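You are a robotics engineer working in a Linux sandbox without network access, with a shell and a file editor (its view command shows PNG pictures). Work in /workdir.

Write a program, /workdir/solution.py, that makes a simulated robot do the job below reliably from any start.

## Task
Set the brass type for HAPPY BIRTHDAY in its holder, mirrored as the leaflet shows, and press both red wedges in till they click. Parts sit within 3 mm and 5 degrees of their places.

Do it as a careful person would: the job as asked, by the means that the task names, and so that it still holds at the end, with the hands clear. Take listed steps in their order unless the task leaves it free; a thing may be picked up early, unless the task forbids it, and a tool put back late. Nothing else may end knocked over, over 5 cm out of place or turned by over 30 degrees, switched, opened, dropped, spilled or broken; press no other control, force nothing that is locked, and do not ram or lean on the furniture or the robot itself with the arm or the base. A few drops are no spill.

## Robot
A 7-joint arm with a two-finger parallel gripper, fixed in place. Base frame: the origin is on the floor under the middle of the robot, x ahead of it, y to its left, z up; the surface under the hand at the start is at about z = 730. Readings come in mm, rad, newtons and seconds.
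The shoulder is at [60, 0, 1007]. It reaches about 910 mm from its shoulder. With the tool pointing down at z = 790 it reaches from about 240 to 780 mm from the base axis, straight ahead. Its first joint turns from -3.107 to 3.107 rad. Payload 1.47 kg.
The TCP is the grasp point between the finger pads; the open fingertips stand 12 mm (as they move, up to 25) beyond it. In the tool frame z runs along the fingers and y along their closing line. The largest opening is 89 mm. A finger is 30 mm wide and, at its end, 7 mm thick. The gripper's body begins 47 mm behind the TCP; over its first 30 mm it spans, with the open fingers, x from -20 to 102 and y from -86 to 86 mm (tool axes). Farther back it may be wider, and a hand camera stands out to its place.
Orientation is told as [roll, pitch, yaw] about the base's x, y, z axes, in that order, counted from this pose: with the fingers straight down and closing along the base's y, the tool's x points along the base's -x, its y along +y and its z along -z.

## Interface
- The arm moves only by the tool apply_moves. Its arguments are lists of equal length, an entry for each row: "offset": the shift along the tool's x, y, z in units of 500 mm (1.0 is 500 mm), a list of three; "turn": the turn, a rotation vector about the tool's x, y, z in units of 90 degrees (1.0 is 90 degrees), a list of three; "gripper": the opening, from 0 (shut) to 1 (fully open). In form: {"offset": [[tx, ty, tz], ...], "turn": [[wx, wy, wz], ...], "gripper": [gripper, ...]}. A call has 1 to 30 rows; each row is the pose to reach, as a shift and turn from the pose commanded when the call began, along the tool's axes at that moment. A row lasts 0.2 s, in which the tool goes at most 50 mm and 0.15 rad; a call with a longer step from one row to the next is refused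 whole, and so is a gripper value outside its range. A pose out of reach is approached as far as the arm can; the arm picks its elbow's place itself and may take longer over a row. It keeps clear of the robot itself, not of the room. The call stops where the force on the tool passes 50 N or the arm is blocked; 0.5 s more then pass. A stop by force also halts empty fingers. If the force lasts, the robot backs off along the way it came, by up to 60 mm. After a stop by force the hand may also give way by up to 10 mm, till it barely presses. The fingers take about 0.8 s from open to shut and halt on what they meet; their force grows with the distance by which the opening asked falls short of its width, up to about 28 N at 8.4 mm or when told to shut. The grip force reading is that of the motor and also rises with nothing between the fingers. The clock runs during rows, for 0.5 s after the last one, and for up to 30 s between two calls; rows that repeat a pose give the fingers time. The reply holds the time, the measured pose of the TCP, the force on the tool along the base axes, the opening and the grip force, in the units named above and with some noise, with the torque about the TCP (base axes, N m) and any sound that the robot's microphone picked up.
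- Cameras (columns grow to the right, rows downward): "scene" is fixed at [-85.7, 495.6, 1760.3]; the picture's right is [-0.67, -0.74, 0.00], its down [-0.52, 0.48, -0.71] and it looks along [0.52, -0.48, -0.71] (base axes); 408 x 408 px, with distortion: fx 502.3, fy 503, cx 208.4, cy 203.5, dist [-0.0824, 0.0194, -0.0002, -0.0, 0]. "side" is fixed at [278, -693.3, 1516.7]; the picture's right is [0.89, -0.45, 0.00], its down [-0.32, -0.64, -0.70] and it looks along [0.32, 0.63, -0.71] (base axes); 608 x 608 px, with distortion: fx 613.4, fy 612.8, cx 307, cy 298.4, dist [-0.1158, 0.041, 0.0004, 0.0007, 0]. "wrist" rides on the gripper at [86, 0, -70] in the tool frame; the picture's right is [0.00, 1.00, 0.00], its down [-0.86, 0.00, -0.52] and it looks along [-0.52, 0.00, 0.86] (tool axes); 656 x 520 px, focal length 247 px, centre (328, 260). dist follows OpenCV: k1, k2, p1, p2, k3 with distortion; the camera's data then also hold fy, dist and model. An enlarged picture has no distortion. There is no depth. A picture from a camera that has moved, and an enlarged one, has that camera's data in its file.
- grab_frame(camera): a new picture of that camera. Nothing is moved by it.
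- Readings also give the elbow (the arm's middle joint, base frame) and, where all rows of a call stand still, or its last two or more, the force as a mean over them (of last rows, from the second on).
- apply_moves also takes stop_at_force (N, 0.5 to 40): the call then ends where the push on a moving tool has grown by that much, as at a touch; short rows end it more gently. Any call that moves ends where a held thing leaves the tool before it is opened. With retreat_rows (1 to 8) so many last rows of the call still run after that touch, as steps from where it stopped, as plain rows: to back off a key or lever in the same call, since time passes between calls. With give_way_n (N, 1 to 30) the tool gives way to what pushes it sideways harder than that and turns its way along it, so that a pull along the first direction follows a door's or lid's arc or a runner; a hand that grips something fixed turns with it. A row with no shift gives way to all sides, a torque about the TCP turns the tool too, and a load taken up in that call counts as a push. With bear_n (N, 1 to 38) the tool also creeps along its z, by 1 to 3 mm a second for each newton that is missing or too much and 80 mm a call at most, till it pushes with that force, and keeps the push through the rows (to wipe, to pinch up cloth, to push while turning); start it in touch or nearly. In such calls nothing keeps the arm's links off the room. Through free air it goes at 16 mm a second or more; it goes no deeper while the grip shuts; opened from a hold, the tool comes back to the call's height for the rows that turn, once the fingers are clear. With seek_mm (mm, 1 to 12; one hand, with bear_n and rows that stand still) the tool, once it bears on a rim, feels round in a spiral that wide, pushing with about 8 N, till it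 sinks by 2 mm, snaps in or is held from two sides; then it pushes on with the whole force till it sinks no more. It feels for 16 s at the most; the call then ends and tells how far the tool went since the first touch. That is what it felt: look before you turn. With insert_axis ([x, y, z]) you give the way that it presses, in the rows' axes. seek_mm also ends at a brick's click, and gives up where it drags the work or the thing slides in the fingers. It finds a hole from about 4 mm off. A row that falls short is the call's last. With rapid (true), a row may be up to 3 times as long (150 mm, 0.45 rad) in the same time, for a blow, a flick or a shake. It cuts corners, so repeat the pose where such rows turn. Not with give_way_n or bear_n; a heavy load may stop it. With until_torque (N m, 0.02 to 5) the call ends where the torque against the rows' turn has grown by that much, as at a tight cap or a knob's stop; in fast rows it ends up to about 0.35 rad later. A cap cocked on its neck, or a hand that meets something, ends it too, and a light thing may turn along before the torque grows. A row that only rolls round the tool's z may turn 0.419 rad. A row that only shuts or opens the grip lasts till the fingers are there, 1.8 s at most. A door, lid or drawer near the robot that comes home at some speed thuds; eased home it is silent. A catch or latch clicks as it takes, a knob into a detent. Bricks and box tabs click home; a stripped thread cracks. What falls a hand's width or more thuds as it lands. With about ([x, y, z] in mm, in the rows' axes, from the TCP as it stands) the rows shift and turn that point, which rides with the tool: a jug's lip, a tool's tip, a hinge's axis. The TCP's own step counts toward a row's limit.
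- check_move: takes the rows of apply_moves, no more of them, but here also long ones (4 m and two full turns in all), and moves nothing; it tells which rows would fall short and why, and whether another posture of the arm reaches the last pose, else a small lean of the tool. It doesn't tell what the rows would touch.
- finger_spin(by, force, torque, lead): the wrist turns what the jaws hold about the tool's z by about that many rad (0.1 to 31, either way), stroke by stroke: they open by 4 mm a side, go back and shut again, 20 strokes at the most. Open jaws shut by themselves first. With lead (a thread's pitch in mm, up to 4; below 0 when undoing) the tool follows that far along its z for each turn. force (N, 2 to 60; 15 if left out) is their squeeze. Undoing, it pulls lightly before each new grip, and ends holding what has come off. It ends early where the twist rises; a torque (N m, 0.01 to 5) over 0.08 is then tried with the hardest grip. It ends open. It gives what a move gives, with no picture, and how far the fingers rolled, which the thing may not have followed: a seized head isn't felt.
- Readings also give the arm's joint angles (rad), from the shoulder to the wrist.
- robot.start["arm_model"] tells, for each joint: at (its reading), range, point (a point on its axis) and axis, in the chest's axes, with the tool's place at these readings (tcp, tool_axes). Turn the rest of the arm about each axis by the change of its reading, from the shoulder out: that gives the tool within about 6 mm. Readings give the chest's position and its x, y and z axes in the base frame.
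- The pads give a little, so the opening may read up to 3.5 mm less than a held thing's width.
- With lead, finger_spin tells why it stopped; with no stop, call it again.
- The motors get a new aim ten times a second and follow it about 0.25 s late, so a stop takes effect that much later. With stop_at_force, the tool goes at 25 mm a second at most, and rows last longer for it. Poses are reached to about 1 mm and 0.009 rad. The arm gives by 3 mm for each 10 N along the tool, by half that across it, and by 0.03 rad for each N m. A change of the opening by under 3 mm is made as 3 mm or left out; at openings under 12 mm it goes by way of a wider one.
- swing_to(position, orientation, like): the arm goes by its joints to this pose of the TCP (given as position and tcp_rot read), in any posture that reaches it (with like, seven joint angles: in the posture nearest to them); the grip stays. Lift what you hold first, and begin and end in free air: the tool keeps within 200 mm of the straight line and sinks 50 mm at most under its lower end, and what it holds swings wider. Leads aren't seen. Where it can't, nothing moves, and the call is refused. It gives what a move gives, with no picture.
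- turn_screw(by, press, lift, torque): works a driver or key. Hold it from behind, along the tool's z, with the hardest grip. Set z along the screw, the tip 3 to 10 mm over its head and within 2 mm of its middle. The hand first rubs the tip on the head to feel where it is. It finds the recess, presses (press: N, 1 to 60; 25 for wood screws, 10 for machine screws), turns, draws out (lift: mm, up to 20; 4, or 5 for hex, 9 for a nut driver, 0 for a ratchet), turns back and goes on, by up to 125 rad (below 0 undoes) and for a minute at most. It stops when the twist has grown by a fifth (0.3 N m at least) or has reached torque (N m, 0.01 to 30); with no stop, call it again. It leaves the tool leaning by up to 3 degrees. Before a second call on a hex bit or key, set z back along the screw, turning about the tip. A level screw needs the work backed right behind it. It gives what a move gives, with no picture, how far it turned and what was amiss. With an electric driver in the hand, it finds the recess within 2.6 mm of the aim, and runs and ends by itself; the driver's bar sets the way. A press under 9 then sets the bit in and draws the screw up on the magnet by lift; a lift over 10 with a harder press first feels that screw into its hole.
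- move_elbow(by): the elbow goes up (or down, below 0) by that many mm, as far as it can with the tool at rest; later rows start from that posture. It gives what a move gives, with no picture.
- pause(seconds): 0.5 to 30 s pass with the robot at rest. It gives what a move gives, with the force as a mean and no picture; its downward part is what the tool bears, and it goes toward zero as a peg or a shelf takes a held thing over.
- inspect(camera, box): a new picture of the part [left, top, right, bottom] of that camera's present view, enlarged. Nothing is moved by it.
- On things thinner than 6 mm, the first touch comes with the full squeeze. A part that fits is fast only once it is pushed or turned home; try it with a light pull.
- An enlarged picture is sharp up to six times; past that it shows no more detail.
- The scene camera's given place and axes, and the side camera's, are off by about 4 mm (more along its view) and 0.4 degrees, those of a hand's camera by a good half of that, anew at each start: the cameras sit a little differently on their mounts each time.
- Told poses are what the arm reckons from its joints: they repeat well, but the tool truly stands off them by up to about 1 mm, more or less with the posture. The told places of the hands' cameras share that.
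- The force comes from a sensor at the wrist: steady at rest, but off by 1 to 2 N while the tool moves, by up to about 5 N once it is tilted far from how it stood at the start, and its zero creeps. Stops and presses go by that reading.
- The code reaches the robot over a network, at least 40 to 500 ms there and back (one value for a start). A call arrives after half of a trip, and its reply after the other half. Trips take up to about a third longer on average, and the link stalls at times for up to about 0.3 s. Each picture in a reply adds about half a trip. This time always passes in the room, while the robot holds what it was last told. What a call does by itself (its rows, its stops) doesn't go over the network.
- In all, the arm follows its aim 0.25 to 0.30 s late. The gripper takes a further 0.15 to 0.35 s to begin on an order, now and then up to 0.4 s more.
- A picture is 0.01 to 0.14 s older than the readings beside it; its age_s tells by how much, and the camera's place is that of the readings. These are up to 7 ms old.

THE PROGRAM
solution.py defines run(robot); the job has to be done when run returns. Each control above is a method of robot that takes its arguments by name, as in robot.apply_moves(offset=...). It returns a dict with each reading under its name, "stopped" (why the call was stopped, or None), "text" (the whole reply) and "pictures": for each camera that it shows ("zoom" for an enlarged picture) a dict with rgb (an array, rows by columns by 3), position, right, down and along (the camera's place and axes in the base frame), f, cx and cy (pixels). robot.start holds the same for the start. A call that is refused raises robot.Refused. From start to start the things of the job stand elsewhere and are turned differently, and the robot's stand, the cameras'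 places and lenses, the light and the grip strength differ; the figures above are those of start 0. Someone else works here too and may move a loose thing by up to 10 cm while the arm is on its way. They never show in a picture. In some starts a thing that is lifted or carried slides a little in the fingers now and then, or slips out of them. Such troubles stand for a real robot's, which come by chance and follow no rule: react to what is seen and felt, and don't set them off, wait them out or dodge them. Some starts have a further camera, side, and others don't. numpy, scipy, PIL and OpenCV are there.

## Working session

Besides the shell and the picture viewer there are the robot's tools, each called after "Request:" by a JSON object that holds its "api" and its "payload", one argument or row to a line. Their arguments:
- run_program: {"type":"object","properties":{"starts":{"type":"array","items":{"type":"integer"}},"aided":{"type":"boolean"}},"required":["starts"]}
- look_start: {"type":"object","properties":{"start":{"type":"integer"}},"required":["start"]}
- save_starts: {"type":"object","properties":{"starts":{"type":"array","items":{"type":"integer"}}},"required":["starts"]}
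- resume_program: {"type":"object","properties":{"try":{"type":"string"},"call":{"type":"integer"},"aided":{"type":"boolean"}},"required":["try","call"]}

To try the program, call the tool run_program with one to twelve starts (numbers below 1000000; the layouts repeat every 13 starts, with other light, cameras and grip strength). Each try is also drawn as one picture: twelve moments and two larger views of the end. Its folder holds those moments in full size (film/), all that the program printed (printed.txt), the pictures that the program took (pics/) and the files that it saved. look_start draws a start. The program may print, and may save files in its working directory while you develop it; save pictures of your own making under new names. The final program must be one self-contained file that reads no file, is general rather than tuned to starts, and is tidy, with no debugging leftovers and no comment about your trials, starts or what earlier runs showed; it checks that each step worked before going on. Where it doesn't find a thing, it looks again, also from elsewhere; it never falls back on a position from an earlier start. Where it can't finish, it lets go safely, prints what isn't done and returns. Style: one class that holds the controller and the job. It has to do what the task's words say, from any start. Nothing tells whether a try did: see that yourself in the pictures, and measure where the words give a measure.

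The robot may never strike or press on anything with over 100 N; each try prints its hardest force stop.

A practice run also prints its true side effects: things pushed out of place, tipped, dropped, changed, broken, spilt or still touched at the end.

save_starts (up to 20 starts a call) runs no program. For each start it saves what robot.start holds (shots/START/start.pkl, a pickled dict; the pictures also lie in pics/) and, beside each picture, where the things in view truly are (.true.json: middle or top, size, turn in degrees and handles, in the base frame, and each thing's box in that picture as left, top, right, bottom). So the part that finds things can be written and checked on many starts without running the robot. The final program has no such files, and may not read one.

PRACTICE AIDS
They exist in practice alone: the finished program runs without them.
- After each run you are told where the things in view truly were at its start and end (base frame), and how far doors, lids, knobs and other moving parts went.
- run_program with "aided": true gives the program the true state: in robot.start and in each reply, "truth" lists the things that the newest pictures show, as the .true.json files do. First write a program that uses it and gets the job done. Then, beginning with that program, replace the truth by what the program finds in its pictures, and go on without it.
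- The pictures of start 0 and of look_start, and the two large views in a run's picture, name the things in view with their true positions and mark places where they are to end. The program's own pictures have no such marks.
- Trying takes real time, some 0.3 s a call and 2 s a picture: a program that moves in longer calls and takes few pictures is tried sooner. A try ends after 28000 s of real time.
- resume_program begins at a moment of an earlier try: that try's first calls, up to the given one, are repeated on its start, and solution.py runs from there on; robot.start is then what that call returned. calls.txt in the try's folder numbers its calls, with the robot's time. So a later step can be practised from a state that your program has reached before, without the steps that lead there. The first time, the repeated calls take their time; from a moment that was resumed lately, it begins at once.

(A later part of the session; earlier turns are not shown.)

```bash
cd /workdir && cat src/c_eye.py src/d_fit.py
```

```text
    # ---------------------------------------------------------------- the hand camera

    def picture(self, window=None):
        """A picture of the hand camera, or of a window of it enlarged, placed by the tool's pose."""
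        if window is None:
            shot = self.robot.grab_frame(camera="wrist")["pictures"]["wrist"]
        else:
            shot = self.robot.inspect(camera="wrist", box=[int(edge) for edge in window])["pictures"]["zoom"]
        return self.view_of(shot)

    def view_of(self, shot):
        return Record(rgb=shot["rgb"], pose=self.measured() @ self.mount, f=shot["f"],
                      centre=np.array([shot["cx"], shot["cy"]]) - 0.5)

    def mask(self, view):
        """Marks the part of a picture that the hand does not hide."""
        view.clear = np.pad(np.ones(np.subtract(view.rgb.shape[:2], 2), np.float32), 1)
        view.clear[max(0, int(view.centre[1] + 0.68 * view.f)):] = 0
        blank(view.clear, view, self.measured() @ fingers(self.reading["width"], self.reading["width"]), 0.5)
        return view

    def close_up(self, points):
        """An enlarged picture that holds the given points."""
        whole = self.view_of(self.robot.start["pictures"]["wrist"])
        pixels, size = project(whole, points), np.array(whole.rgb.shape[1::-1])
        low, high = pixels.min(0).clip(0, size - 40), pixels.max(0).clip(40, size)
        return self.mask(self.picture(np.r_[low, high]))

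    def mosaic(self, zoom=2.9):
        """The camera's view, enlarged, and sharp wherever it shows brass or red on the bench."""
        plain = self.classify(self.mask(self.picture()))
        paint = np.maximum(plain.brass, plain.red) * self.on_bench(plain)
        rgb = cv2.resize(plain.rgb[:430], None, fx=zoom, fy=zoom)
        view = Record(rgb=rgb, pose=plain.pose, f=plain.f * zoom, centre=(plain.centre + 0.5) * zoom - 0.5)
        for left, top in itertools.product((0, 215, 430), (0, 160, 260)):
            if paint[top + 70 * (top > 160):top + 170, left:left + 226].sum() > 25:
                tile = self.picture((left, top, left + 226, top + 170))
                scale = view.f / tile.f
                warp = np.c_[np.eye(2) * scale, view.centre - scale * tile.centre]
                sharp = cv2.warpAffine(tile.rgb, warp, rgb.shape[1::-1])
                inside = cv2.warpAffine(np.full(tile.rgb.shape[:2], 255, np.uint8), warp, rgb.shape[1::-1]) == 255
                gain = np.median(rgb[inside][::50] / (sharp[inside][::50] + 0.5), 0)
                rgb[inside] = np.clip(sharp[inside] * gain, 0, 255)
        return self.classify(self.mask(view))

    def eye_at(self, eye, R):
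        return pose(R, eye - R @ self.mount[:3, 3])

    def calibrate(self):
        """Finds how the camera sits on its mount from the outlines of the open fingers."""
        edges = np.array([((15.1, 52, 8), (15.1, 52, 2)), ((-9, 45, 12), (9, 45, 12)),
                          ((-16, 45, -22), (-16, 45, 6))])
        edges = pieces(np.r_[edges, edges[:, ::-1] * (1, -1, 1)], 4)
        for aside in (0, 120, -120):
            self.travel(pose(self.board[:3, :3] @ attitude(270, 14), moved(self.board, (aside, -120, 135))), FULL_OPENING)
            views = [self.classify(self.picture((left, 285, left + 170, 420))) for left in (100, 386)]
            for view in views:
                view.clear = np.pad(np.ones(np.subtract(view.light.shape, 2), np.float32), 1)
            fit = self.align(self.measured(), views, lambda T, view: [(view.light, edges, True)], (6, 4, 2, 1, 0.5, 0.5),
                             (4, 4, 4, 0.015, 0.015, 0.015))
            if fit.match > 0.7:
                self.mount = inv(fit.pose) @ views[0].pose
                return
        raise RuntimeError("the camera does not show the fingers where they belong")

    # ---------------------------------------------------------------- fitting models to pictures

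    def classify(self, view):
        """Adds the maps that the fits work on; colours count relative to the board's wood."""
        redder, bluer = cv2.split(chroma(view.rgb) - self.wood)
        view.light = cv2.GaussianBlur(view.rgb.astype(np.float32).mean(2), (0, 0), 0.7)
        view.brass = ramp(-bluer, 0.14, 0.4)
        view.red = ramp(redder + 0.7 * bluer, 0.22, 0.5)
        view.grey = ramp(bluer - redder, 0.05, 0.4)
        view.warm = ramp(redder, -0.3, -0.05)
        return view

    def align(self, T, views, marks, reaches, freedom, axes=np.eye(3), drift=0.01):
        """Moves a model until its edges lie on the edges in the pictures.

        marks(T, view) lists (map, segments in the model's frame, sided); a sided edge has the
        higher values on its left. freedom holds the expected errors of shift and turn along the
        given axes and of stretch, drift that of each picture's own place. The result holds the
        pose, the stretch, each picture's drift in pixels and the share of the edges that match.
        """
        start, x = T, np.zeros(9 + 2 * len(views))
        stiffness = 1 / np.r_[freedom, np.zeros(9 - len(freedom)), np.full(2 * len(views), drift)].clip(1e-5) ** 2
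        scales = [view.f / ((T[:3, 3] - view.pose[:3, 3]) @ view.pose[:3, 2]) for view in views]
        match = 0.0
        for reach in reaches:
            rows = []
            for k, (view, scale) in enumerate(zip(views, scales)):
                for image, segments, sided in marks(T, view):
                    if not len(segments):
                        continue
                    local = segments * (1 + x[6:9])
                    ends = project(view, moved(T, local)) + x[9 + 2 * k:11 + 2 * k] * scale
                    normal, miss, weight, found = self.find_edges(view, image, ends, reach * scale, sided)
                    middle = moved(T, local.mean(1))
                    ray = moved(inv(view.pose), middle)
                    pull = np.c_[normal, -(normal * ray[:, :2]).sum(1) / ray[:, 2]] @ view.pose[:3, :3].T
                    pull *= view.f / scale / ray[:, 2:]
                    slide = np.zeros((len(pull), 2 * len(views)))
                    slide[:, 2 * k:2 * k + 2] = normal
                    rows.append(np.c_[pull @ axes, np.cross(middle - T[:3, 3], pull) @ axes,
                                      pull @ T[:3, :3] * segments.mean(1), slide, miss / scale, weight / scale, found])
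            if not rows:
                break
            table = np.concatenate(rows)
            J, (miss, weight, found) = table[:, :-3], table[:, -3:].T
            step = np.zeros_like(x)
            for tolerance in np.maximum(reach / np.arange(1, 7), 0.25):
                trust = 4 * weight * found / (1 + ((miss - J @ step) / tolerance) ** 2) ** 2
                step = np.linalg.solve(J.T @ (J * trust[:, None]) + np.diag(stiffness), J.T @ (trust * miss) - stiffness * x)
            x += step
            T = pose(rot(axes @ x[3:6]) @ start[:3, :3], start[:3, 3] + axes @ x[:3])
            match = (weight * found * np.exp(-((miss - J @ step) / 0.5) ** 2)).sum() / max(weight.sum(), 1e-6)
        return Record(pose=T, stretch=1 + x[6:9], drifts=x[9:].reshape(-1, 2) * np.c_[scales], match=match)

    @staticmethod
    def find_edges(view, image, ends, reach, sided):
        """For each line piece: its normal, the way to the best edge, its length and the edge's strength."""
        along = ends[:, 1] - ends[:, 0]
        normal = unit(along[:, ::-1] * [1, -1])
        offsets = np.arange(-np.ceil(reach) - 2, np.ceil(reach) + 2.1, 0.5)
        spots = ends[:, :1] + along[:, None] * np.linspace(0.15, 0.85, 5)[:, None]
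        profile = sample(image, spots[:, :, None] + normal[:, None, None] * offsets[:, None]).mean(1)
        rise = (profile[:, 4:] - profile[:, :-4]) / np.maximum(profile.mean(1, keepdims=True), 0.5)
        rise, offsets = rise if sided else np.abs(rise), offsets[2:-2]
        peak = np.argmax(rise * np.exp(-0.5 * (offsets / reach) ** 2), 1).clip(1, len(offsets) - 2)
        before, best, after = (rise[np.arange(len(rise)), peak + k] for k in (-1, 0, 1))
        miss = offsets[peak] + 0.25 * np.clip((before - after) / np.minimum(before - 2 * best + after, -1e-6), -2, 2)
        length = np.linalg.norm(along, axis=1) * (sample(view.clear, spots).min(1) > 0.99)
        return normal, miss, length, ramp(best, 0.03, 0.25)

    @staticmethod
    def part_marks(part, body=True):
        """The edges of a part that can show: its painted outline, its creases and its letter."""
        shape = part.body
        segments = shape.points[shape.edges]
        long = np.linalg.norm(segments[:, 1] - segments[:, 0], axis=1) > 8
        letter = np.zeros((0, 2, 3))
        if part.label in GLYPHS:
            rings = [np.c_[ring, np.full(len(ring), part.half[2] + RELIEF)] for ring in outlines(part.label)]
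            letter = pieces([pair for ring in rings for pair in zip(ring, np.roll(ring, -1, 0))], 5)

        def marks(T, view):
            eye = moved(inv(T), view.pose[:3, 3])
            found = [(view.light, letter, True)] if unit(eye - part.half * UP)[2] > 0.25 else []
            if body:
                border, facing = silhouette(shape, eye, part.label == WEDGE, 0 if part.label == WEDGE else 0.25)
                creases = (np.minimum(facing[shape.left], facing[shape.right]) > 0.3) & long
                found += [(getattr(view, part.paint), pieces(border, 7), True),
                          (view.light, pieces(segments[creases], 7), False)]
            return found
        return marks

    def search(self, place, views, paint, flat):
        """Evolves poses near a place until a body best covers the pictures' unexplained paint."""
        part = new_part(WEDGE if paint == "red" else None, pose(), (10, TYPE_HALF_DEPTH, TYPE_HALF_HEIGHT))
        shape, rng, count = part.body, self.rng, 900
        loops = np.eye(len(shape.faces))[shape.right] - np.eye(len(shape.faces))[shape.left]
        spots = np.linspace(0.125, 0.875, 4, dtype=np.float32)[:, None]
        crops = []
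        for view in views:
            zoom = 2 * ((place - view.pose[:3, 3]) @ view.pose[:3, 2]) / view.f
            warp = np.c_[np.eye(2) * zoom, 100 - zoom * project(view, place)]
            evidence = cv2.GaussianBlur(cv2.warpAffine(view.evidence, warp, (200, 200)), (0, 0), 1)
            crops.append(Record(pose=view.pose, f=view.f * zoom, centre=warp @ np.r_[view.centre, 1],
                                sums=np.cumsum(evidence, 1) - evidence / 2))

        def rate(centre, R, width):
            points = (shape.points * np.c_[width, np.ones((len(R), 2))][:, None]) @ R.transpose(0, 2, 1)
            if flat:
                centre[:, 2] = self.level(centre) - points[..., 2].min(1)
            points += centre[:, None]
            covered = area = 0
            for crop in crops:
                pixels = project(crop, points).astype(np.float32)
                a, b = pixels[:, shape.edges[:, 0]], pixels[:, shape.edges[:, 1]]
                drop = (b - a)[..., 1] / 4
                size = np.maximum(((a + b)[..., 0] / 2 * drop) @ loops, 0)
                sums = sample(crop.sums, a[:, :, None] + (b - a)[:, :, None] * spots).mean(2)
                covered, area = covered + (size > 0) * ((sums * drop) @ loops), area + size
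            total = covered.sum(1)
            if paint == "brass":
                total -= 1.5 * covered[:, -1] + 0.5 * area[:, -1]
            sunk = np.maximum(self.level(points, 2) - points[..., 2] - 1, 0)
            return total / len(crops) - 3 * (sunk ** 2).sum(1)

        centre = place + rng.normal(size=(count, 3)) * [7, 7, 5]
        R = rot(UP * rng.uniform(0, 7, (count, 1))) @ rng.choice(QUARTER_TURNS, count) if flat else \
            Rotation.from_quat(rng.normal(size=(count, 4))).as_matrix()
        width = np.ones(count)
        scores = rate(centre, R, width)
        for parents, children, size in [(50, 16, 1)] * 2 + [(24, 24, 0.7)] * 3 + [(10, 40, 0.4)] * 4 + [(4, 70, 0.2)] * 5:
            chosen = np.repeat(np.argsort(-scores)[:parents], children)
            change = rng.normal(size=(len(chosen), 7)) * size * (rng.random((len(chosen), 7)) < 0.6)
            swapped = rng.random(len(chosen)) < 0.2
            change[::children], swapped[::children] = 0, False
            centre = centre[chosen] + 3 * change[:, :3]
            R = rot(0.15 * change[:, 3:6] * (UP if flat else 1)) @ R[chosen]
            R[swapped] = R[swapped] @ rng.choice(QUARTER_TURNS, swapped.sum())
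            width = np.clip(width[chosen] + 0.2 * change[:, 6] * (paint == "brass"), 0.58, 1.38)
            scores = rate(centre, R, width)
            best = scores.reshape(parents, children).argmax(1) + np.arange(parents) * children
            centre, R, width, scores = centre[best], R[best], width[best], scores[best]
        best = scores.argmax()
        return new_part(part.label, pose(R[best], centre[best]), part.half * [width[best], 1, 1])

    @staticmethod
    def face_picture(view, T, height, half, image=None):
        """The plane at a height of the model's frame, drawn at two pixels a mm."""
        x, y = np.meshgrid(np.arange(-half, half + 0.1, 0.5), np.arange(-half, half + 0.1, 0.5))
        return sample(view.light if image is None else image, project(view, moved(T, np.dstack([x, y, x * 0 + height]))))

    @staticmethod
    def stencil(label):
        image = np.zeros((47 * 8, 47 * 8), np.uint8)
        cv2.fillPoly(image, [(ring * 16 + 187.5).round().astype(np.int32) for ring in outlines(label)], 255)
        margin = max(0, 23 - int(GLYPHS[label][0]))
        image = cv2.resize(image.astype(np.float32), (47, 47), interpolation=cv2.INTER_AREA)
        return cv2.GaussianBlur(image, (0, 0), 0.6)[:, margin:47 - margin]

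    @staticmethod
    def facing(view, T):
        return unit(view.pose[:3, 3] - T[:3, 3]) @ T[:3, 2]

    def readings(self, block, views):
        """The likeliest letters on any side of an unread block, as parts."""
        guesses = []
        for turn in QUARTER_TURNS:
            side = block.pose @ pose(turn)
            height = np.abs(turn[:, 2]) @ block.half + RELIEF
            for view in sorted(views, key=lambda v: -self.facing(v, side))[:2]:
                if self.facing(view, side) < 0.35 or self.face_picture(view, side, height - RELIEF, 5, view.brass).mean() > 0.9:
                    continue
                for angle in (-10, 0, 10):
                    T = side @ pose(spin(2, angle))
                    picture = self.face_picture(view, T, height, 18)
                    for label, stencil in self.stencils.items():
                        _, score, _, corner = cv2.minMaxLoc(cv2.matchTemplate(picture, stencil, cv2.TM_CCOEFF_NORMED))
                        middle = (corner + (np.array(stencil.shape[::-1]) - 1) / 2) / 2 - 18
                        guesses.append((score, label, T @ pose(p=(*middle, height - RELIEF - TYPE_HALF_HEIGHT))))
        best = {label: T for score, label, T in sorted(guesses, key=lambda guess: guess[0]) if score > 0.5}
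        ranked = sorted(best, key=lambda label: -max(guess[0] for guess in guesses if guess[1] == label))
        return [new_part(label, best[label]) for label in ranked[:3]]

    def refine(self, part, views, reaches, freedom, axes=np.eye(3), body=True):
        """Fits a part's edges and scores the outcome from 0 to 1."""
        stretch = [0.1 * (part.label is None)] * 3 if len(views) > 1 else []
        fit = self.align(part.pose, views, self.part_marks(part, body), reaches, list(freedom) + stretch, axes,
                         0.4 if len(views) > 1 else 0.01)
        part = new_part(part.label, fit.pose, part.half * fit.stretch)
        part.score = fit.match
        if part.label in GLYPHS:
            likeness = []
            for view, drift in zip(views, fit.drifts):
                if self.facing(view, part.pose) > 0.35:
                    view = Record(pose=view.pose, f=view.f, centre=view.centre + drift, light=view.light)
                    picture = self.face_picture(view, part.pose, part.half[2] + RELIEF, 11.5)
                    stencil = self.stencils[part.label]
                    margin = (47 - stencil.shape[1]) // 2
                    likeness.append(cv2.matchTemplate(picture[:, margin:47 - margin], stencil, cv2.TM_CCOEFF_NORMED).max())
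            part.likeness = np.mean(sorted(likeness)[-2:]) if likeness else None
        return part

    def best_twin(self, part, views, freedom):
        """Tries the turns under which a part looks nearly the same."""
        turns = {WEDGE: ((0, 180), (0, 90), (0, -90)), "H": ((2, 180),), "*": ((2, 45), (2, 90), (2, -45))}
        twins = [self.refine(new_part(part.label, part.pose @ pose(spin(*turn))), views, (2.5, 1.5, 1, 0.7), freedom)
                 for turn in turns.get(part.label, ())]
        return max([part] + twins, key=lambda twin: twin.score + (twin.likeness or 0))

    def recognise(self, place, views, paint):
        """Finds the pose of the part near a place, and its letter if that shows."""
        views = [view for view in views if self.sees(view, place)]
        free = [3, 3, 3, 0.2, 0.2, 0.2]
        blocks = [self.refine(self.search(place, views, paint, flat), views, (2, 1.2, 0.8), free) for flat in (True, False)]
        blocks.sort(key=lambda block: -block.score)
        part = blocks[0]
        for block in blocks if paint == "brass" else ():
            read = [self.refine(guess, views, (2.5, 1.5, 1, 0.7, 0.7), free) for guess in self.readings(block, views)]
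            read = [guess for guess in read if (guess.likeness or 0) > 0.8 and guess.score > 0.45]
            if read:
                part = max(read, key=lambda guess: guess.likeness + guess.score)
                break
        return self.settle(self.best_twin(part, views, free))

    def settle(self, part):
        """Levels a part that plainly rests on one of its sides."""
        axis = np.abs(part.pose[2, :3]).argmax()
        up = part.pose[:3, axis] * np.sign(part.pose[2, axis])
        floors = self.holder[2, 3] - np.array([0, CHANNEL_DEPTH, 2 * HOLDER_HALF[2], 2 * HOLDER_HALF[2] + 2 * BOARD_HALF[2]])
        drop = min(floors + part.half[axis] - part.pose[2, 3], key=abs)
        part.flat = up[2] > np.cos(np.radians(6)) and abs(drop) < 2.5
        if part.flat:
            part.pose = pose(turn_between(up, UP) @ part.pose[:3, :3], part.pose[:3, 3] + UP * drop)
        return part

    @staticmethod
    def sees(view, point):
        return sample(view.clear, project(view, point + CORNERS * 5)[None]).mean() > 0.7

    def level(self, points, inset=0.0):
        """The height of the mat, the board or the holder's floor under points."""
        height = self.board[2, 3] - BOARD_HALF[2]
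        for T, half, step in ((self.board, BOARD_HALF, 2 * BOARD_HALF[2]),
                              (self.holder, HOLDER_HALF, 2 * HOLDER_HALF[2] - CHANNEL_DEPTH)):
            height = height + step * (np.abs((points - T[:3, 3]) @ T[:3, :2]) < half[:2] - inset).all(-1)
        return height
```

```bash
cd /workdir && cat src/e_scene.py
```

```text
    # ---------------------------------------------------------------- the scene

    @staticmethod
    def from_above(view, image, height):
        return sample(image * view.clear, project(view, BENCH_GRID + UP * height))

    @staticmethod
    def patches(mask):
        """The outlines, in base x and y, of a map's patches, without specks and holes."""
        mask = cv2.morphologyEx(mask.astype(np.uint8), cv2.MORPH_OPEN, np.ones((5, 5)))
        mask = cv2.morphologyEx(mask, cv2.MORPH_CLOSE, np.ones((9, 9)))
        contours = cv2.findContours(mask, cv2.RETR_EXTERNAL, cv2.CHAIN_APPROX_SIMPLE)[0]
        return [BENCH_GRID[contour[:, 0, 1], contour[:, 0, 0], :2].astype(np.float32) for contour in contours]

    def rectangle(self, mask, half, height):
        """The pose of a map's patch of a given size, with its y away from the robot, or None."""
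        for outline in self.patches(mask):
            corners = cv2.boxPoints(cv2.minAreaRect(outline))
            short, long = sorted(np.diff(corners[:3], axis=0), key=np.linalg.norm)
            if np.allclose(np.linalg.norm([long, short], axis=1) / 2, half[:2], rtol=0.1, atol=6):
                y = unit(np.r_[short, 0.0]) * np.sign(short @ corners.mean(0))
                return pose(np.c_[np.cross(y, UP), y, UP], np.r_[corners.mean(0), height])
        return None

    def read_bench(self):
        """Finds the mat, the board, the holder and the leaflet in a picture from high above."""
        view = self.mask(self.picture())
        colours = chroma(view.rgb)
        green = (colours.max(2) < -0.07) & (view.clear > 0)
        if green.mean() < 0.05:
            return False
        self.wood = np.median(colours[green], 0) + WOOD_MINUS_MAT
        self.classify(view)
        table = TABLE_GUESS if self.board is None else self.board[2, 3] - BOARD_HALF[2]
        top, rim_height = table + 2 * BOARD_HALF[2], table + 2 * BOARD_HALF[2] + 2 * HOLDER_HALF[2]
        wooden = (np.abs(colours - self.wood).max(2) < 0.09).astype(np.float32)
        board = self.rectangle(self.from_above(view, wooden, top) > 0.5, BOARD_HALF, top - BOARD_HALF[2])
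        if board is None:
            return False
        outside = (np.abs(moved(inv(board), BENCH_GRID)[..., :2]) - BOARD_HALF[:2]).max(2)
        holder = self.rectangle((self.from_above(view, view.grey, rim_height) > 0.6) & (outside < 0), HOLDER_HALF, rim_height)
        if holder is None:
            return False
        sides = [holder, holder @ pose(spin(2, 180))]
        handle = np.linspace((0, 75, 0), (0, 130, 0), 20)
        self.board = board
        self.holder = max(sides, key=lambda T: sample(colours[..., 0].copy(), project(view, moved(T, handle))[None]).mean())
        white = (np.abs(colours - self.wood - (-0.11, 0.23)).max(2) < 0.08).astype(np.float32)
        self.leaflet = self.find_leaflet((self.from_above(view, white, table) > 0.5) & (outside > 0) & (outside < 150), table)
        self.fit_bench([view], (10, 6, 3, 2), 0)
        mat = self.from_above(view, 1 - view.warm, table) > 0.6
        self.bench = np.zeros(mat.shape, np.uint8)
        cv2.fillConvexPoly(self.bench, cv2.convexHull(cv2.findNonZero(
            cv2.morphologyEx(mat.astype(np.uint8), cv2.MORPH_OPEN, np.ones((9, 9))))), 1)
        hidden = self.from_above(view, view.clear, table) < 0.5
        self.bench = (cv2.erode(self.bench | hidden, np.ones((11, 11))) > 0) & (outside < 260)
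        reach = np.linalg.norm((BENCH_GRID - self.shoulder)[..., :2], axis=2)
        free = self.bench & (outside > 70) & (reach > 430) & (reach < 560)
        self.spots = BENCH_GRID[::5, ::5][free[::5, ::5]]
        return True

    def find_leaflet(self, white, table):
        """The leaflet's pose, with its origin in the middle of its foot and its y up the sheet."""
        for outline in self.patches(white):
            corners = cv2.approxPolyDP(cv2.convexHull(outline), 12, True)[:, 0].astype(float)
            a, b = min(zip(corners, np.roll(corners, 1, 0)), key=lambda side: np.linalg.norm(np.mean(side, 0) - self.board[:2, 3]))
            if abs(np.linalg.norm(b - a) / 2 - LEAFLET_HALF_WIDTH) < 40:
                middle, back = np.r_[(a + b) / 2, table], np.cross(UP, unit(np.r_[b - a, 0]))
                back *= np.sign(back @ (middle - self.board[:3, 3]))
                return pose(np.c_[np.cross(back, UP), back, UP] @ spin(0, 90 - LEAFLET_LEAN), middle)
        return None

    def fit_holder(self, views, reaches, freedom):
        outline = pieces(rim(*HOLDER_HALF[:2]), 10)
        return self.align(self.holder, views, lambda T, view: [(view.grey, outline, True)], reaches, freedom,
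                          drift=0.4 if len(views) > 1 else 0.01)

    def fit_bench(self, views, reaches, rise):
        """Fits the outlines of holder, board and leaflet; rise is the doubt about their height."""
        fit = self.fit_holder(views, reaches, (8, 8, rise, 0, 0, 0.05))
        self.holder = fit.pose
        lift = UP * ((self.holder - self.board)[2, 3] - 2 * HOLDER_HALF[2] - BOARD_HALF[2])
        slab = solid([(z, *BOARD_HALF[:2]) for z in (-BOARD_HALF[2], BOARD_HALF[2])])

        def board_marks(T, view):
            return [(view.warm, pieces(silhouette(slab, moved(inv(T), view.pose[:3, 3]))[0], 20), True)]

        self.board = self.align(shifted(self.board, lift), views, board_marks, reaches, (8, 8, 0, 0, 0, 0.05)).pose
        if self.leaflet is not None:
            corners = np.array([(-1, 150, 0), (-1, 0, 0), (1, 0, 0), (1, 150, 0)]) * (LEAFLET_HALF_WIDTH, 1, 1)
            outline = pieces(zip(corners, corners[1:]), 20)
            axes = np.c_[self.leaflet[:3, 0], np.cross(UP, self.leaflet[:3, 0]), UP]
            self.leaflet = self.align(shifted(self.leaflet, lift), views, lambda T, view: [(view.warm, outline, True)],
                                      reaches, (8, 8, 0, 0.05 * (len(views) == 1), 0, 0.05), axes).pose
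        return fit.match

    def find_bench(self):
        """Looks round for the board, calibrates the camera and looks at the board again."""
        for bearing, reach in ((0, 480), (30, 480), (-30, 480), (0, 560), (60, 480), (-60, 480)):
            self.swing(pose(attitude(180 + bearing, 25), spin(2, bearing) @ (reach, 0, TABLE_GUESS + 370)))
            self.set_opening(FULL_OPENING)
            if self.read_bench():
                self.calibrate()
                self.travel(pose(self.board[:3, :3] @ attitude(270, 25), moved(self.board, (0, -130, 365))))
                if self.read_bench():
                    return
        raise RuntimeError("the board with the holder is not to be seen")

    def fixtures(self):
        """The handle and the leaflet, whose colours must not be taken for parts."""
        found = [self.holder @ box((-5, HOLDER_HALF[1], -14), (5, 60, -4)), self.holder @ box((-11, 60, -18), (11, 148, 4))]
        if self.leaflet is not None:
            found.append(self.leaflet @ box((-LEAFLET_HALF_WIDTH, -2, -10), (LEAFLET_HALF_WIDTH, LEAFLET_HEIGHT, 0)))
        return found

    def table(self):
        return np.array([box((-2000, -2000, 0), (2000, 2000, self.board[2, 3] - BOARD_HALF[2]))])

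    def hulls(self, but=None):
        """The boxes of all parts, loose and set."""
        return ([part.pose @ part.hull for part in self.parts if part is not but]
                + [self.holder @ slot.place @ slot.part.hull for slot in self.slots if slot.filled])

    def obstacles(self, but=None):
        (x, y, z), (length, width) = HOLDER_HALF, CHANNEL_HALF
        walls = [box((-x, ROW_OFFSET + width, -2 * z), (x, y, 0)), box((length, -y, -2 * z), (x, y, 0)),
                 box((-x, 0, -2 * z), (x, ROW_OFFSET - width, 0)), box((-x, 0, -2 * z), (x, y, -CHANNEL_DEPTH))]
        walls = [self.holder @ pose(spin(2, turn)) @ wall for wall in walls for turn in (0, 180)]
        return np.r_[self.table(), [self.board @ box(-BOARD_HALF, BOARD_HALF)], walls + self.fixtures() + self.hulls(but)]

    def on_bench(self, view):
        """The pixels of a picture in which a loose part might show."""
        rows, columns = np.mgrid[:view.rgb.shape[0]:4, :view.rgb.shape[1]:4]
        rays = np.dstack([(np.dstack([columns, rows]) - view.centre) / view.f, np.ones(rows.shape)]) @ view.pose[:3, :3].T
        points = view.pose[:3, 3] + rays * ((self.board[2, 3] - view.pose[2, 3]) / np.minimum(rays[..., 2:], -0.05))
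        inside = sample(self.bench.astype(np.float32), (points - BENCH_GRID[0, 0])[..., 1::-1] / 4)
        return blank(cv2.resize(inside, view.rgb.shape[1::-1]) * view.clear, view, self.fixtures(), 1)

    def weigh(self, views, paint, but=None):
        """Gives each picture its evidence for unknown parts: 1 on paint, -1 off it, 0 on what is known."""
        for view in views:
            view.evidence = blank((2 * getattr(view, paint) - 1) * self.on_bench(view), view, self.hulls(but))

    def detect(self, views):
        """Adds the parts that account for the pictures' paint, the plainest first."""
        places = BENCH_GRID + UP * (self.level(BENCH_GRID, -15)[..., None] + 9)
        pixels = [project(view, places) for view in views]
        seen = [sample(self.on_bench(view), spots) for view, spots in zip(views, pixels)]
        for paint in ("red", "brass"):
            self.weigh(views, paint)
            untried = self.bench.copy()
            for _ in range(30):
                votes = sum(cv2.GaussianBlur(np.maximum(sample(view.evidence, spots), 0), (0, 0), 2) * weight
                            for view, spots, weight in zip(views, pixels, seen)) / np.maximum(sum(seen), 1) * untried
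                place = places[np.unravel_index(votes.argmax(), votes.shape)]
                if votes.max() < 0.1:
                    break
                untried &= np.linalg.norm(places - place, axis=2) > 8
                if any(self.sees(view, place) for view in views):
                    part = self.recognise(place, views, paint)
                    if part.score > 0.25:
                        self.parts.append(part)
                        for view in views:
                            blank(view.evidence, view, [part.pose @ part.hull])

    def survey(self):
        """Takes stock of everything from six places above the board."""
        views = []
        for x, y, tilt in ((240, -170, 30), (0, -170, 30), (-240, -170, 30), (-220, 40, 14), (0, 40, 14), (220, 40, 14)):
            eye = moved(self.board, np.r_[(x, y) + self.rng.uniform(-15, 15, 2), 320])
            for change in (0, -10, 10, -20):
                stand = self.eye_at(eye, self.board[:3, :3] @ attitude(270, tilt + change))
                if self.reaches(stand):
                    self.travel(stand, FULL_OPENING)
                    views.append(self.mosaic())
                    break
        if self.fit_bench(views, (6, 3, 1.5, 1), 5) < 0.4:
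            raise RuntimeError("the holder is not where it was")
        for slot in self.slots:
            slot.filled = slot.tried and self.seated(slot, views)
            slot.locked &= slot.filled
        self.parts = []
        self.detect(views)

    def look_round(self, part):
        """Looks closely at a part from its sides, and replaces it by what that shows."""
        place, views = part.pose[:3, 3], []
        movers, obstacles = hand(FULL_OPENING, FULL_OPENING), self.obstacles()
        side = part.pose[:3, np.abs(part.pose[2, :3]).argmin()]
        stands = []
        for yaw in 180 + np.degrees(np.arctan2(side[1], side[0])) + np.arange(4) * 90:
            for tilt, aside, distance in itertools.product((-15, -5, 5, 20, 35), (0, 20, -20), (180, 240)):
                R = attitude(yaw + aside, tilt)
                stand = self.eye_at(place - distance * R @ self.mount[:3, :3] @ unit(np.array([0, -0.1, 1])), R)
                if gaps(stand @ movers, obstacles)[0] > 15 and self.reaches(stand):
                    stands.append(stand)
                    break
        for stand in sorted(stands, key=self.twist, reverse=bool(self.twist(self.aim) > 0)):
            self.travel(stand, FULL_OPENING)
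            views.append(self.classify(self.close_up(place + CORNERS * 28)))
        self.weigh(views, part.paint, part)
        found = self.recognise(place, views, part.paint)
        if found.score < 0.3:
            raise RuntimeError("a part is not where it was")
        found.staged, found.studied = part.staged, True
        self.parts = [found if other is part else other for other in self.parts]

    def expect_nothing_new(self, view, place):
        """Makes sure that a picture shows no unknown part near a place."""
        grid = place + np.stack(np.meshgrid(np.arange(-45, 46.0), np.arange(-45, 46.0), 0.0), -1)[:, :, 0]
        unknown = blank(np.maximum(view.brass, view.red) * self.on_bench(view), view, self.hulls(), 5)
        if (sample(unknown, project(view, grid)) > 0.8).sum() > 100:
            raise RuntimeError("something lies where nothing was")

    def seated(self, slot, views):
        """Whether the pictures show the right part standing in a slot."""
        goal = self.holder @ slot.place
        views = [view for view in views if self.sees(view, moved(goal, UP * 12))]
        if not views:
            return False
        views = sorted(views, key=lambda view: -self.facing(view, goal))[:3]
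        if slot.part.label == WEDGE:
            return np.mean([self.face_picture(view, goal, slot.part.half[2] + 1, 3, view.red) for view in views]) > 0.6
        part = self.refine(new_part(slot.part.label, goal), views, (2.5, 1.5, 1, 0.7), (2, 2, 1, 0.03, 0.03, 0.03), body=False)
        distance, angle = difference(goal, part.pose)
        return part.score > 0.3 and (part.likeness or 0) > 0.75 and distance < 3 and angle < 5
```

```bash
cd /workdir && cat src/f_plan.py
```

```text
    # ---------------------------------------------------------------- planning a move

    @staticmethod
    def lay_out():
        """The slots of both rows in reading order, then those of the wedges."""
        types, wedges = [], []
        for row, y in zip(ROWS, (ROW_OFFSET, -ROW_OFFSET)):
            edge = CHANNEL_HALF[0]
            for label in list(row) + [WEDGE]:
                part = new_part(label, pose())
                x = (edge - CHANNEL_HALF[0]) / 2 if label == WEDGE else edge - 0.1 - part.half[0]
                edge = x - part.half[0]
                slot = Record(part=part, place=pose(p=(x, y, part.half[2] - CHANNEL_DEPTH)),
                              tried=False, filled=False, locked=False, failures=0)
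                (wedges if label == WEDGE else types).append(slot)
        return types + wedges

    @staticmethod
    def grips(part):
        """Ways to hold a part, in its own frame: the tool's axes with many places for the TCP."""
        depth, offset = (grid.ravel() for grid in np.meshgrid((4, 5, 6, 7, 8, 9, 10, 12, 14, 16, 19), np.arange(-14.0, 15)))
        for axis, sign, angle in itertools.product(range(3), (1, -1), range(0, 360, 5)):
            y, z = np.eye(3)[axis] * sign, spin(axis, angle)[:, (axis + 1) % 3]
            if abs(part.pose[2, axis]) > 0.65 or part.pose[2, :3] @ z > -0.45:
                continue
            R, low, high = np.c_[np.cross(y, z), y, z], -part.half, part.half.copy()
            if part.label == WEDGE and axis != 2:
                low[2] = WEDGE_LEVELS[1][0]
            ranges = [[part.hull[k, 3]] if k == axis else np.arange(low[k] + 0.5, high[k]) for k in range(3)]
            section = np.array(list(itertools.product(*ranges))) @ R
            middle, width, tip = section.mean(0), 2 * part.hull[axis, axis], section[:, 2].min() - 0.5 + depth
            covered = (np.abs(section[:, 0] - (middle[0] + offset)[:, None]) < 14.5) & (section[:, 2] < tip[:, None] - 0.25)
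            area = covered.sum(1) * (0.3 if axis == 2 and part.label is not None else 1)
            places = np.c_[middle[0] + offset, np.full(len(tip), middle[1]), tip - fingertip(width)] @ R.T
            quality = 18 * np.minimum(area / 160, 1) - 0.2 * np.abs(offset) - 0.05 * depth
            yield Record(R=R, width=width, places=places[area > 40], quality=quality[area > 40])

    def rests(self, part, slot, anyhow=False):
        """The poses that would bring a part nearer to its slot, each with its worth.

        Those on the mat are given at the base's origin.
        """
        found = [Record(pose=self.holder @ slot.place, slot=slot, worth=80)] if slot and part.label == slot.part.label else []
        for up in (UP, *np.eye(3)[:2], *-np.eye(3)):
            now = part.pose[2, :3] @ up
            if part.label is None:
                worth, useful = 30, now < 0.5 if part.staged else now > 0.7
            else:
                worth = 30 + 30 * up[2]
                useful = up[2] > -1 and up[2] - part.pose[2, 2] > (0.5 if part.staged else -0.5)
            if useful or anyhow:
                R = spin(0, 180) if up[2] < 0 else turn_between(up, UP)
                height = self.board[2, 3] - BOARD_HALF[2] - moved(pose(R) @ part.hull, CORNERS)[:, 2].min()
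                found.append(Record(pose=pose(R, UP * height), slot=None, worth=worth))
        return found

    @staticmethod
    def room(T, grips, spread, obstacles):
        """The hand's clearance for each place of a family of grips on a part at T."""
        middle = grips.places.mean(0)
        return gaps(T @ pose(grips.R, middle) @ hand(grips.width, grips.width + 2 * spread), obstacles,
                    (grips.places - middle) @ T[:3, :3].T)

    def options(self, part, slot, families, spread):
        """Pairs of a grip and a rest with room at both ends, best first; no spread means it is held already."""
        obstacles, options = self.obstacles(part), []
        rests = self.rests(part, slot, not spread)
        for grips in families:
            merit, tool = grips.quality, part.pose @ pose(grips.R)
            if spread:
                room = self.room(part.pose, grips, spread, obstacles)
                merit = np.where(room > 0.8, merit + 4 * np.minimum(room, 3.5) + 2 * spread, -np.inf)
                merit += 20 * -tool[2, 2] - abs(self.twist(tool)) ** 2 / 2
            for rest in rests if np.isfinite(merit).any() else ():
                _, askew, upright = -(rest.pose[:3, :3] @ grips.R)[2]
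                if upright < 0.45 or abs(askew) > 0.1 or rest.slot and (upright < 0.85 or abs(grips.R[1, 1]) < 0.9):
                    continue
                room = self.room(rest.pose, grips, 3, obstacles if rest.slot else self.table())
                total = np.where(room > (1.2 if spread else 0.1), merit + 3 * np.minimum(room, 2), -np.inf)
                if np.isfinite(total.max()):
                    options.append(Record(grip=pose(grips.R, grips.places[total.argmax()]), width=grips.width, rest=rest,
                                          opening=grips.width + 2 * spread,
                                          merit=total.max() + rest.worth + (60 if rest.slot else 20) * (upright - 1)))
        return options

    def destination(self, part, option):
        """Where an option puts the part: in its slot, or on a free spot of the mat; None if it cannot."""
        if option.rest.slot:
            goals = [option.rest.pose]
        else:
            others = np.array([other.pose[:3, 3] for other in self.parts if other is not part] + [self.holder[:3, 3]])
            nearest = np.linalg.norm((self.spots[:, None] - others)[..., :2], axis=2).min(1)
            cost = np.linalg.norm(self.spots - self.holder[:3, 3] * (1, 1, 0), axis=1) - 5 * np.minimum(nearest, 100)
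            goals = [pose(spin(2, yaw), spot) @ option.rest.pose
                     for spot in self.spots[np.argsort(cost)[:12:4]] for yaw in range(0, 360, 20)]

            def strain(goal):
                tool = goal @ option.grip
                outward = tool[:3, 2] @ unit(goal[:3, 3] * (1, 1, 0))
                return abs(self.twist(tool) - self.twist(part.pose @ option.grip) / 2) + 3 * abs(outward + 0.1)
            goals.sort(key=strain)
        movers, obstacles = hand(option.width, option.width + 6), self.obstacles(part)
        for goal in goals[:24]:
            tool = goal @ option.grip
            if (option.rest.slot or gaps(tool @ movers, obstacles[1:])[0] > 12) \
                    and self.reaches(tool, shifted(tool, UP * 35), tool @ pose(p=-UP * HOVER)):
                return goal
        return None

    def plan(self, part, slot):
        """The best way to take a part and put it in its slot, or at least nearer to that."""
        families = [grips for grips in self.grips(part) if len(grips.places)]
        spreads = (5.5, 3.5) if part.label is None else (4, 2)
        options = [option for spread in spreads for option in self.options(part, slot, families, spread)]
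        obstacles = self.obstacles(part)
        for option in sorted(options, key=lambda option: self.rng.normal(0, 0.2 + 1.5 * slot.failures) - option.merit):
            tool = part.pose @ option.grip
            hover = tool @ pose(p=-UP * HOVER)
            if gaps(hover @ hand(option.width, option.opening), obstacles)[0] > 5 \
                    and self.reaches(tool, hover, shifted(tool, UP * 45)):
                option.goal = self.destination(part, option)
                if option.goal is not None:
                    return option
        return None

    def replan(self, slot):
        """The best place for the part in the hand, as it is held now."""
        width = 2 * np.abs(self.grip[:3, 1]) @ np.diag(self.held.hull)[:3]
        family = Record(R=self.grip[:3, :3], width=width, places=self.grip[None, :3, 3], quality=np.zeros(1))
        for option in sorted(self.options(self.held, slot, [family], 0), key=lambda option: -option.merit):
            option.goal = self.destination(self.held, option)
            if option.goal is not None:
                return option
        raise RuntimeError("the part cannot be put down as it is held")
```

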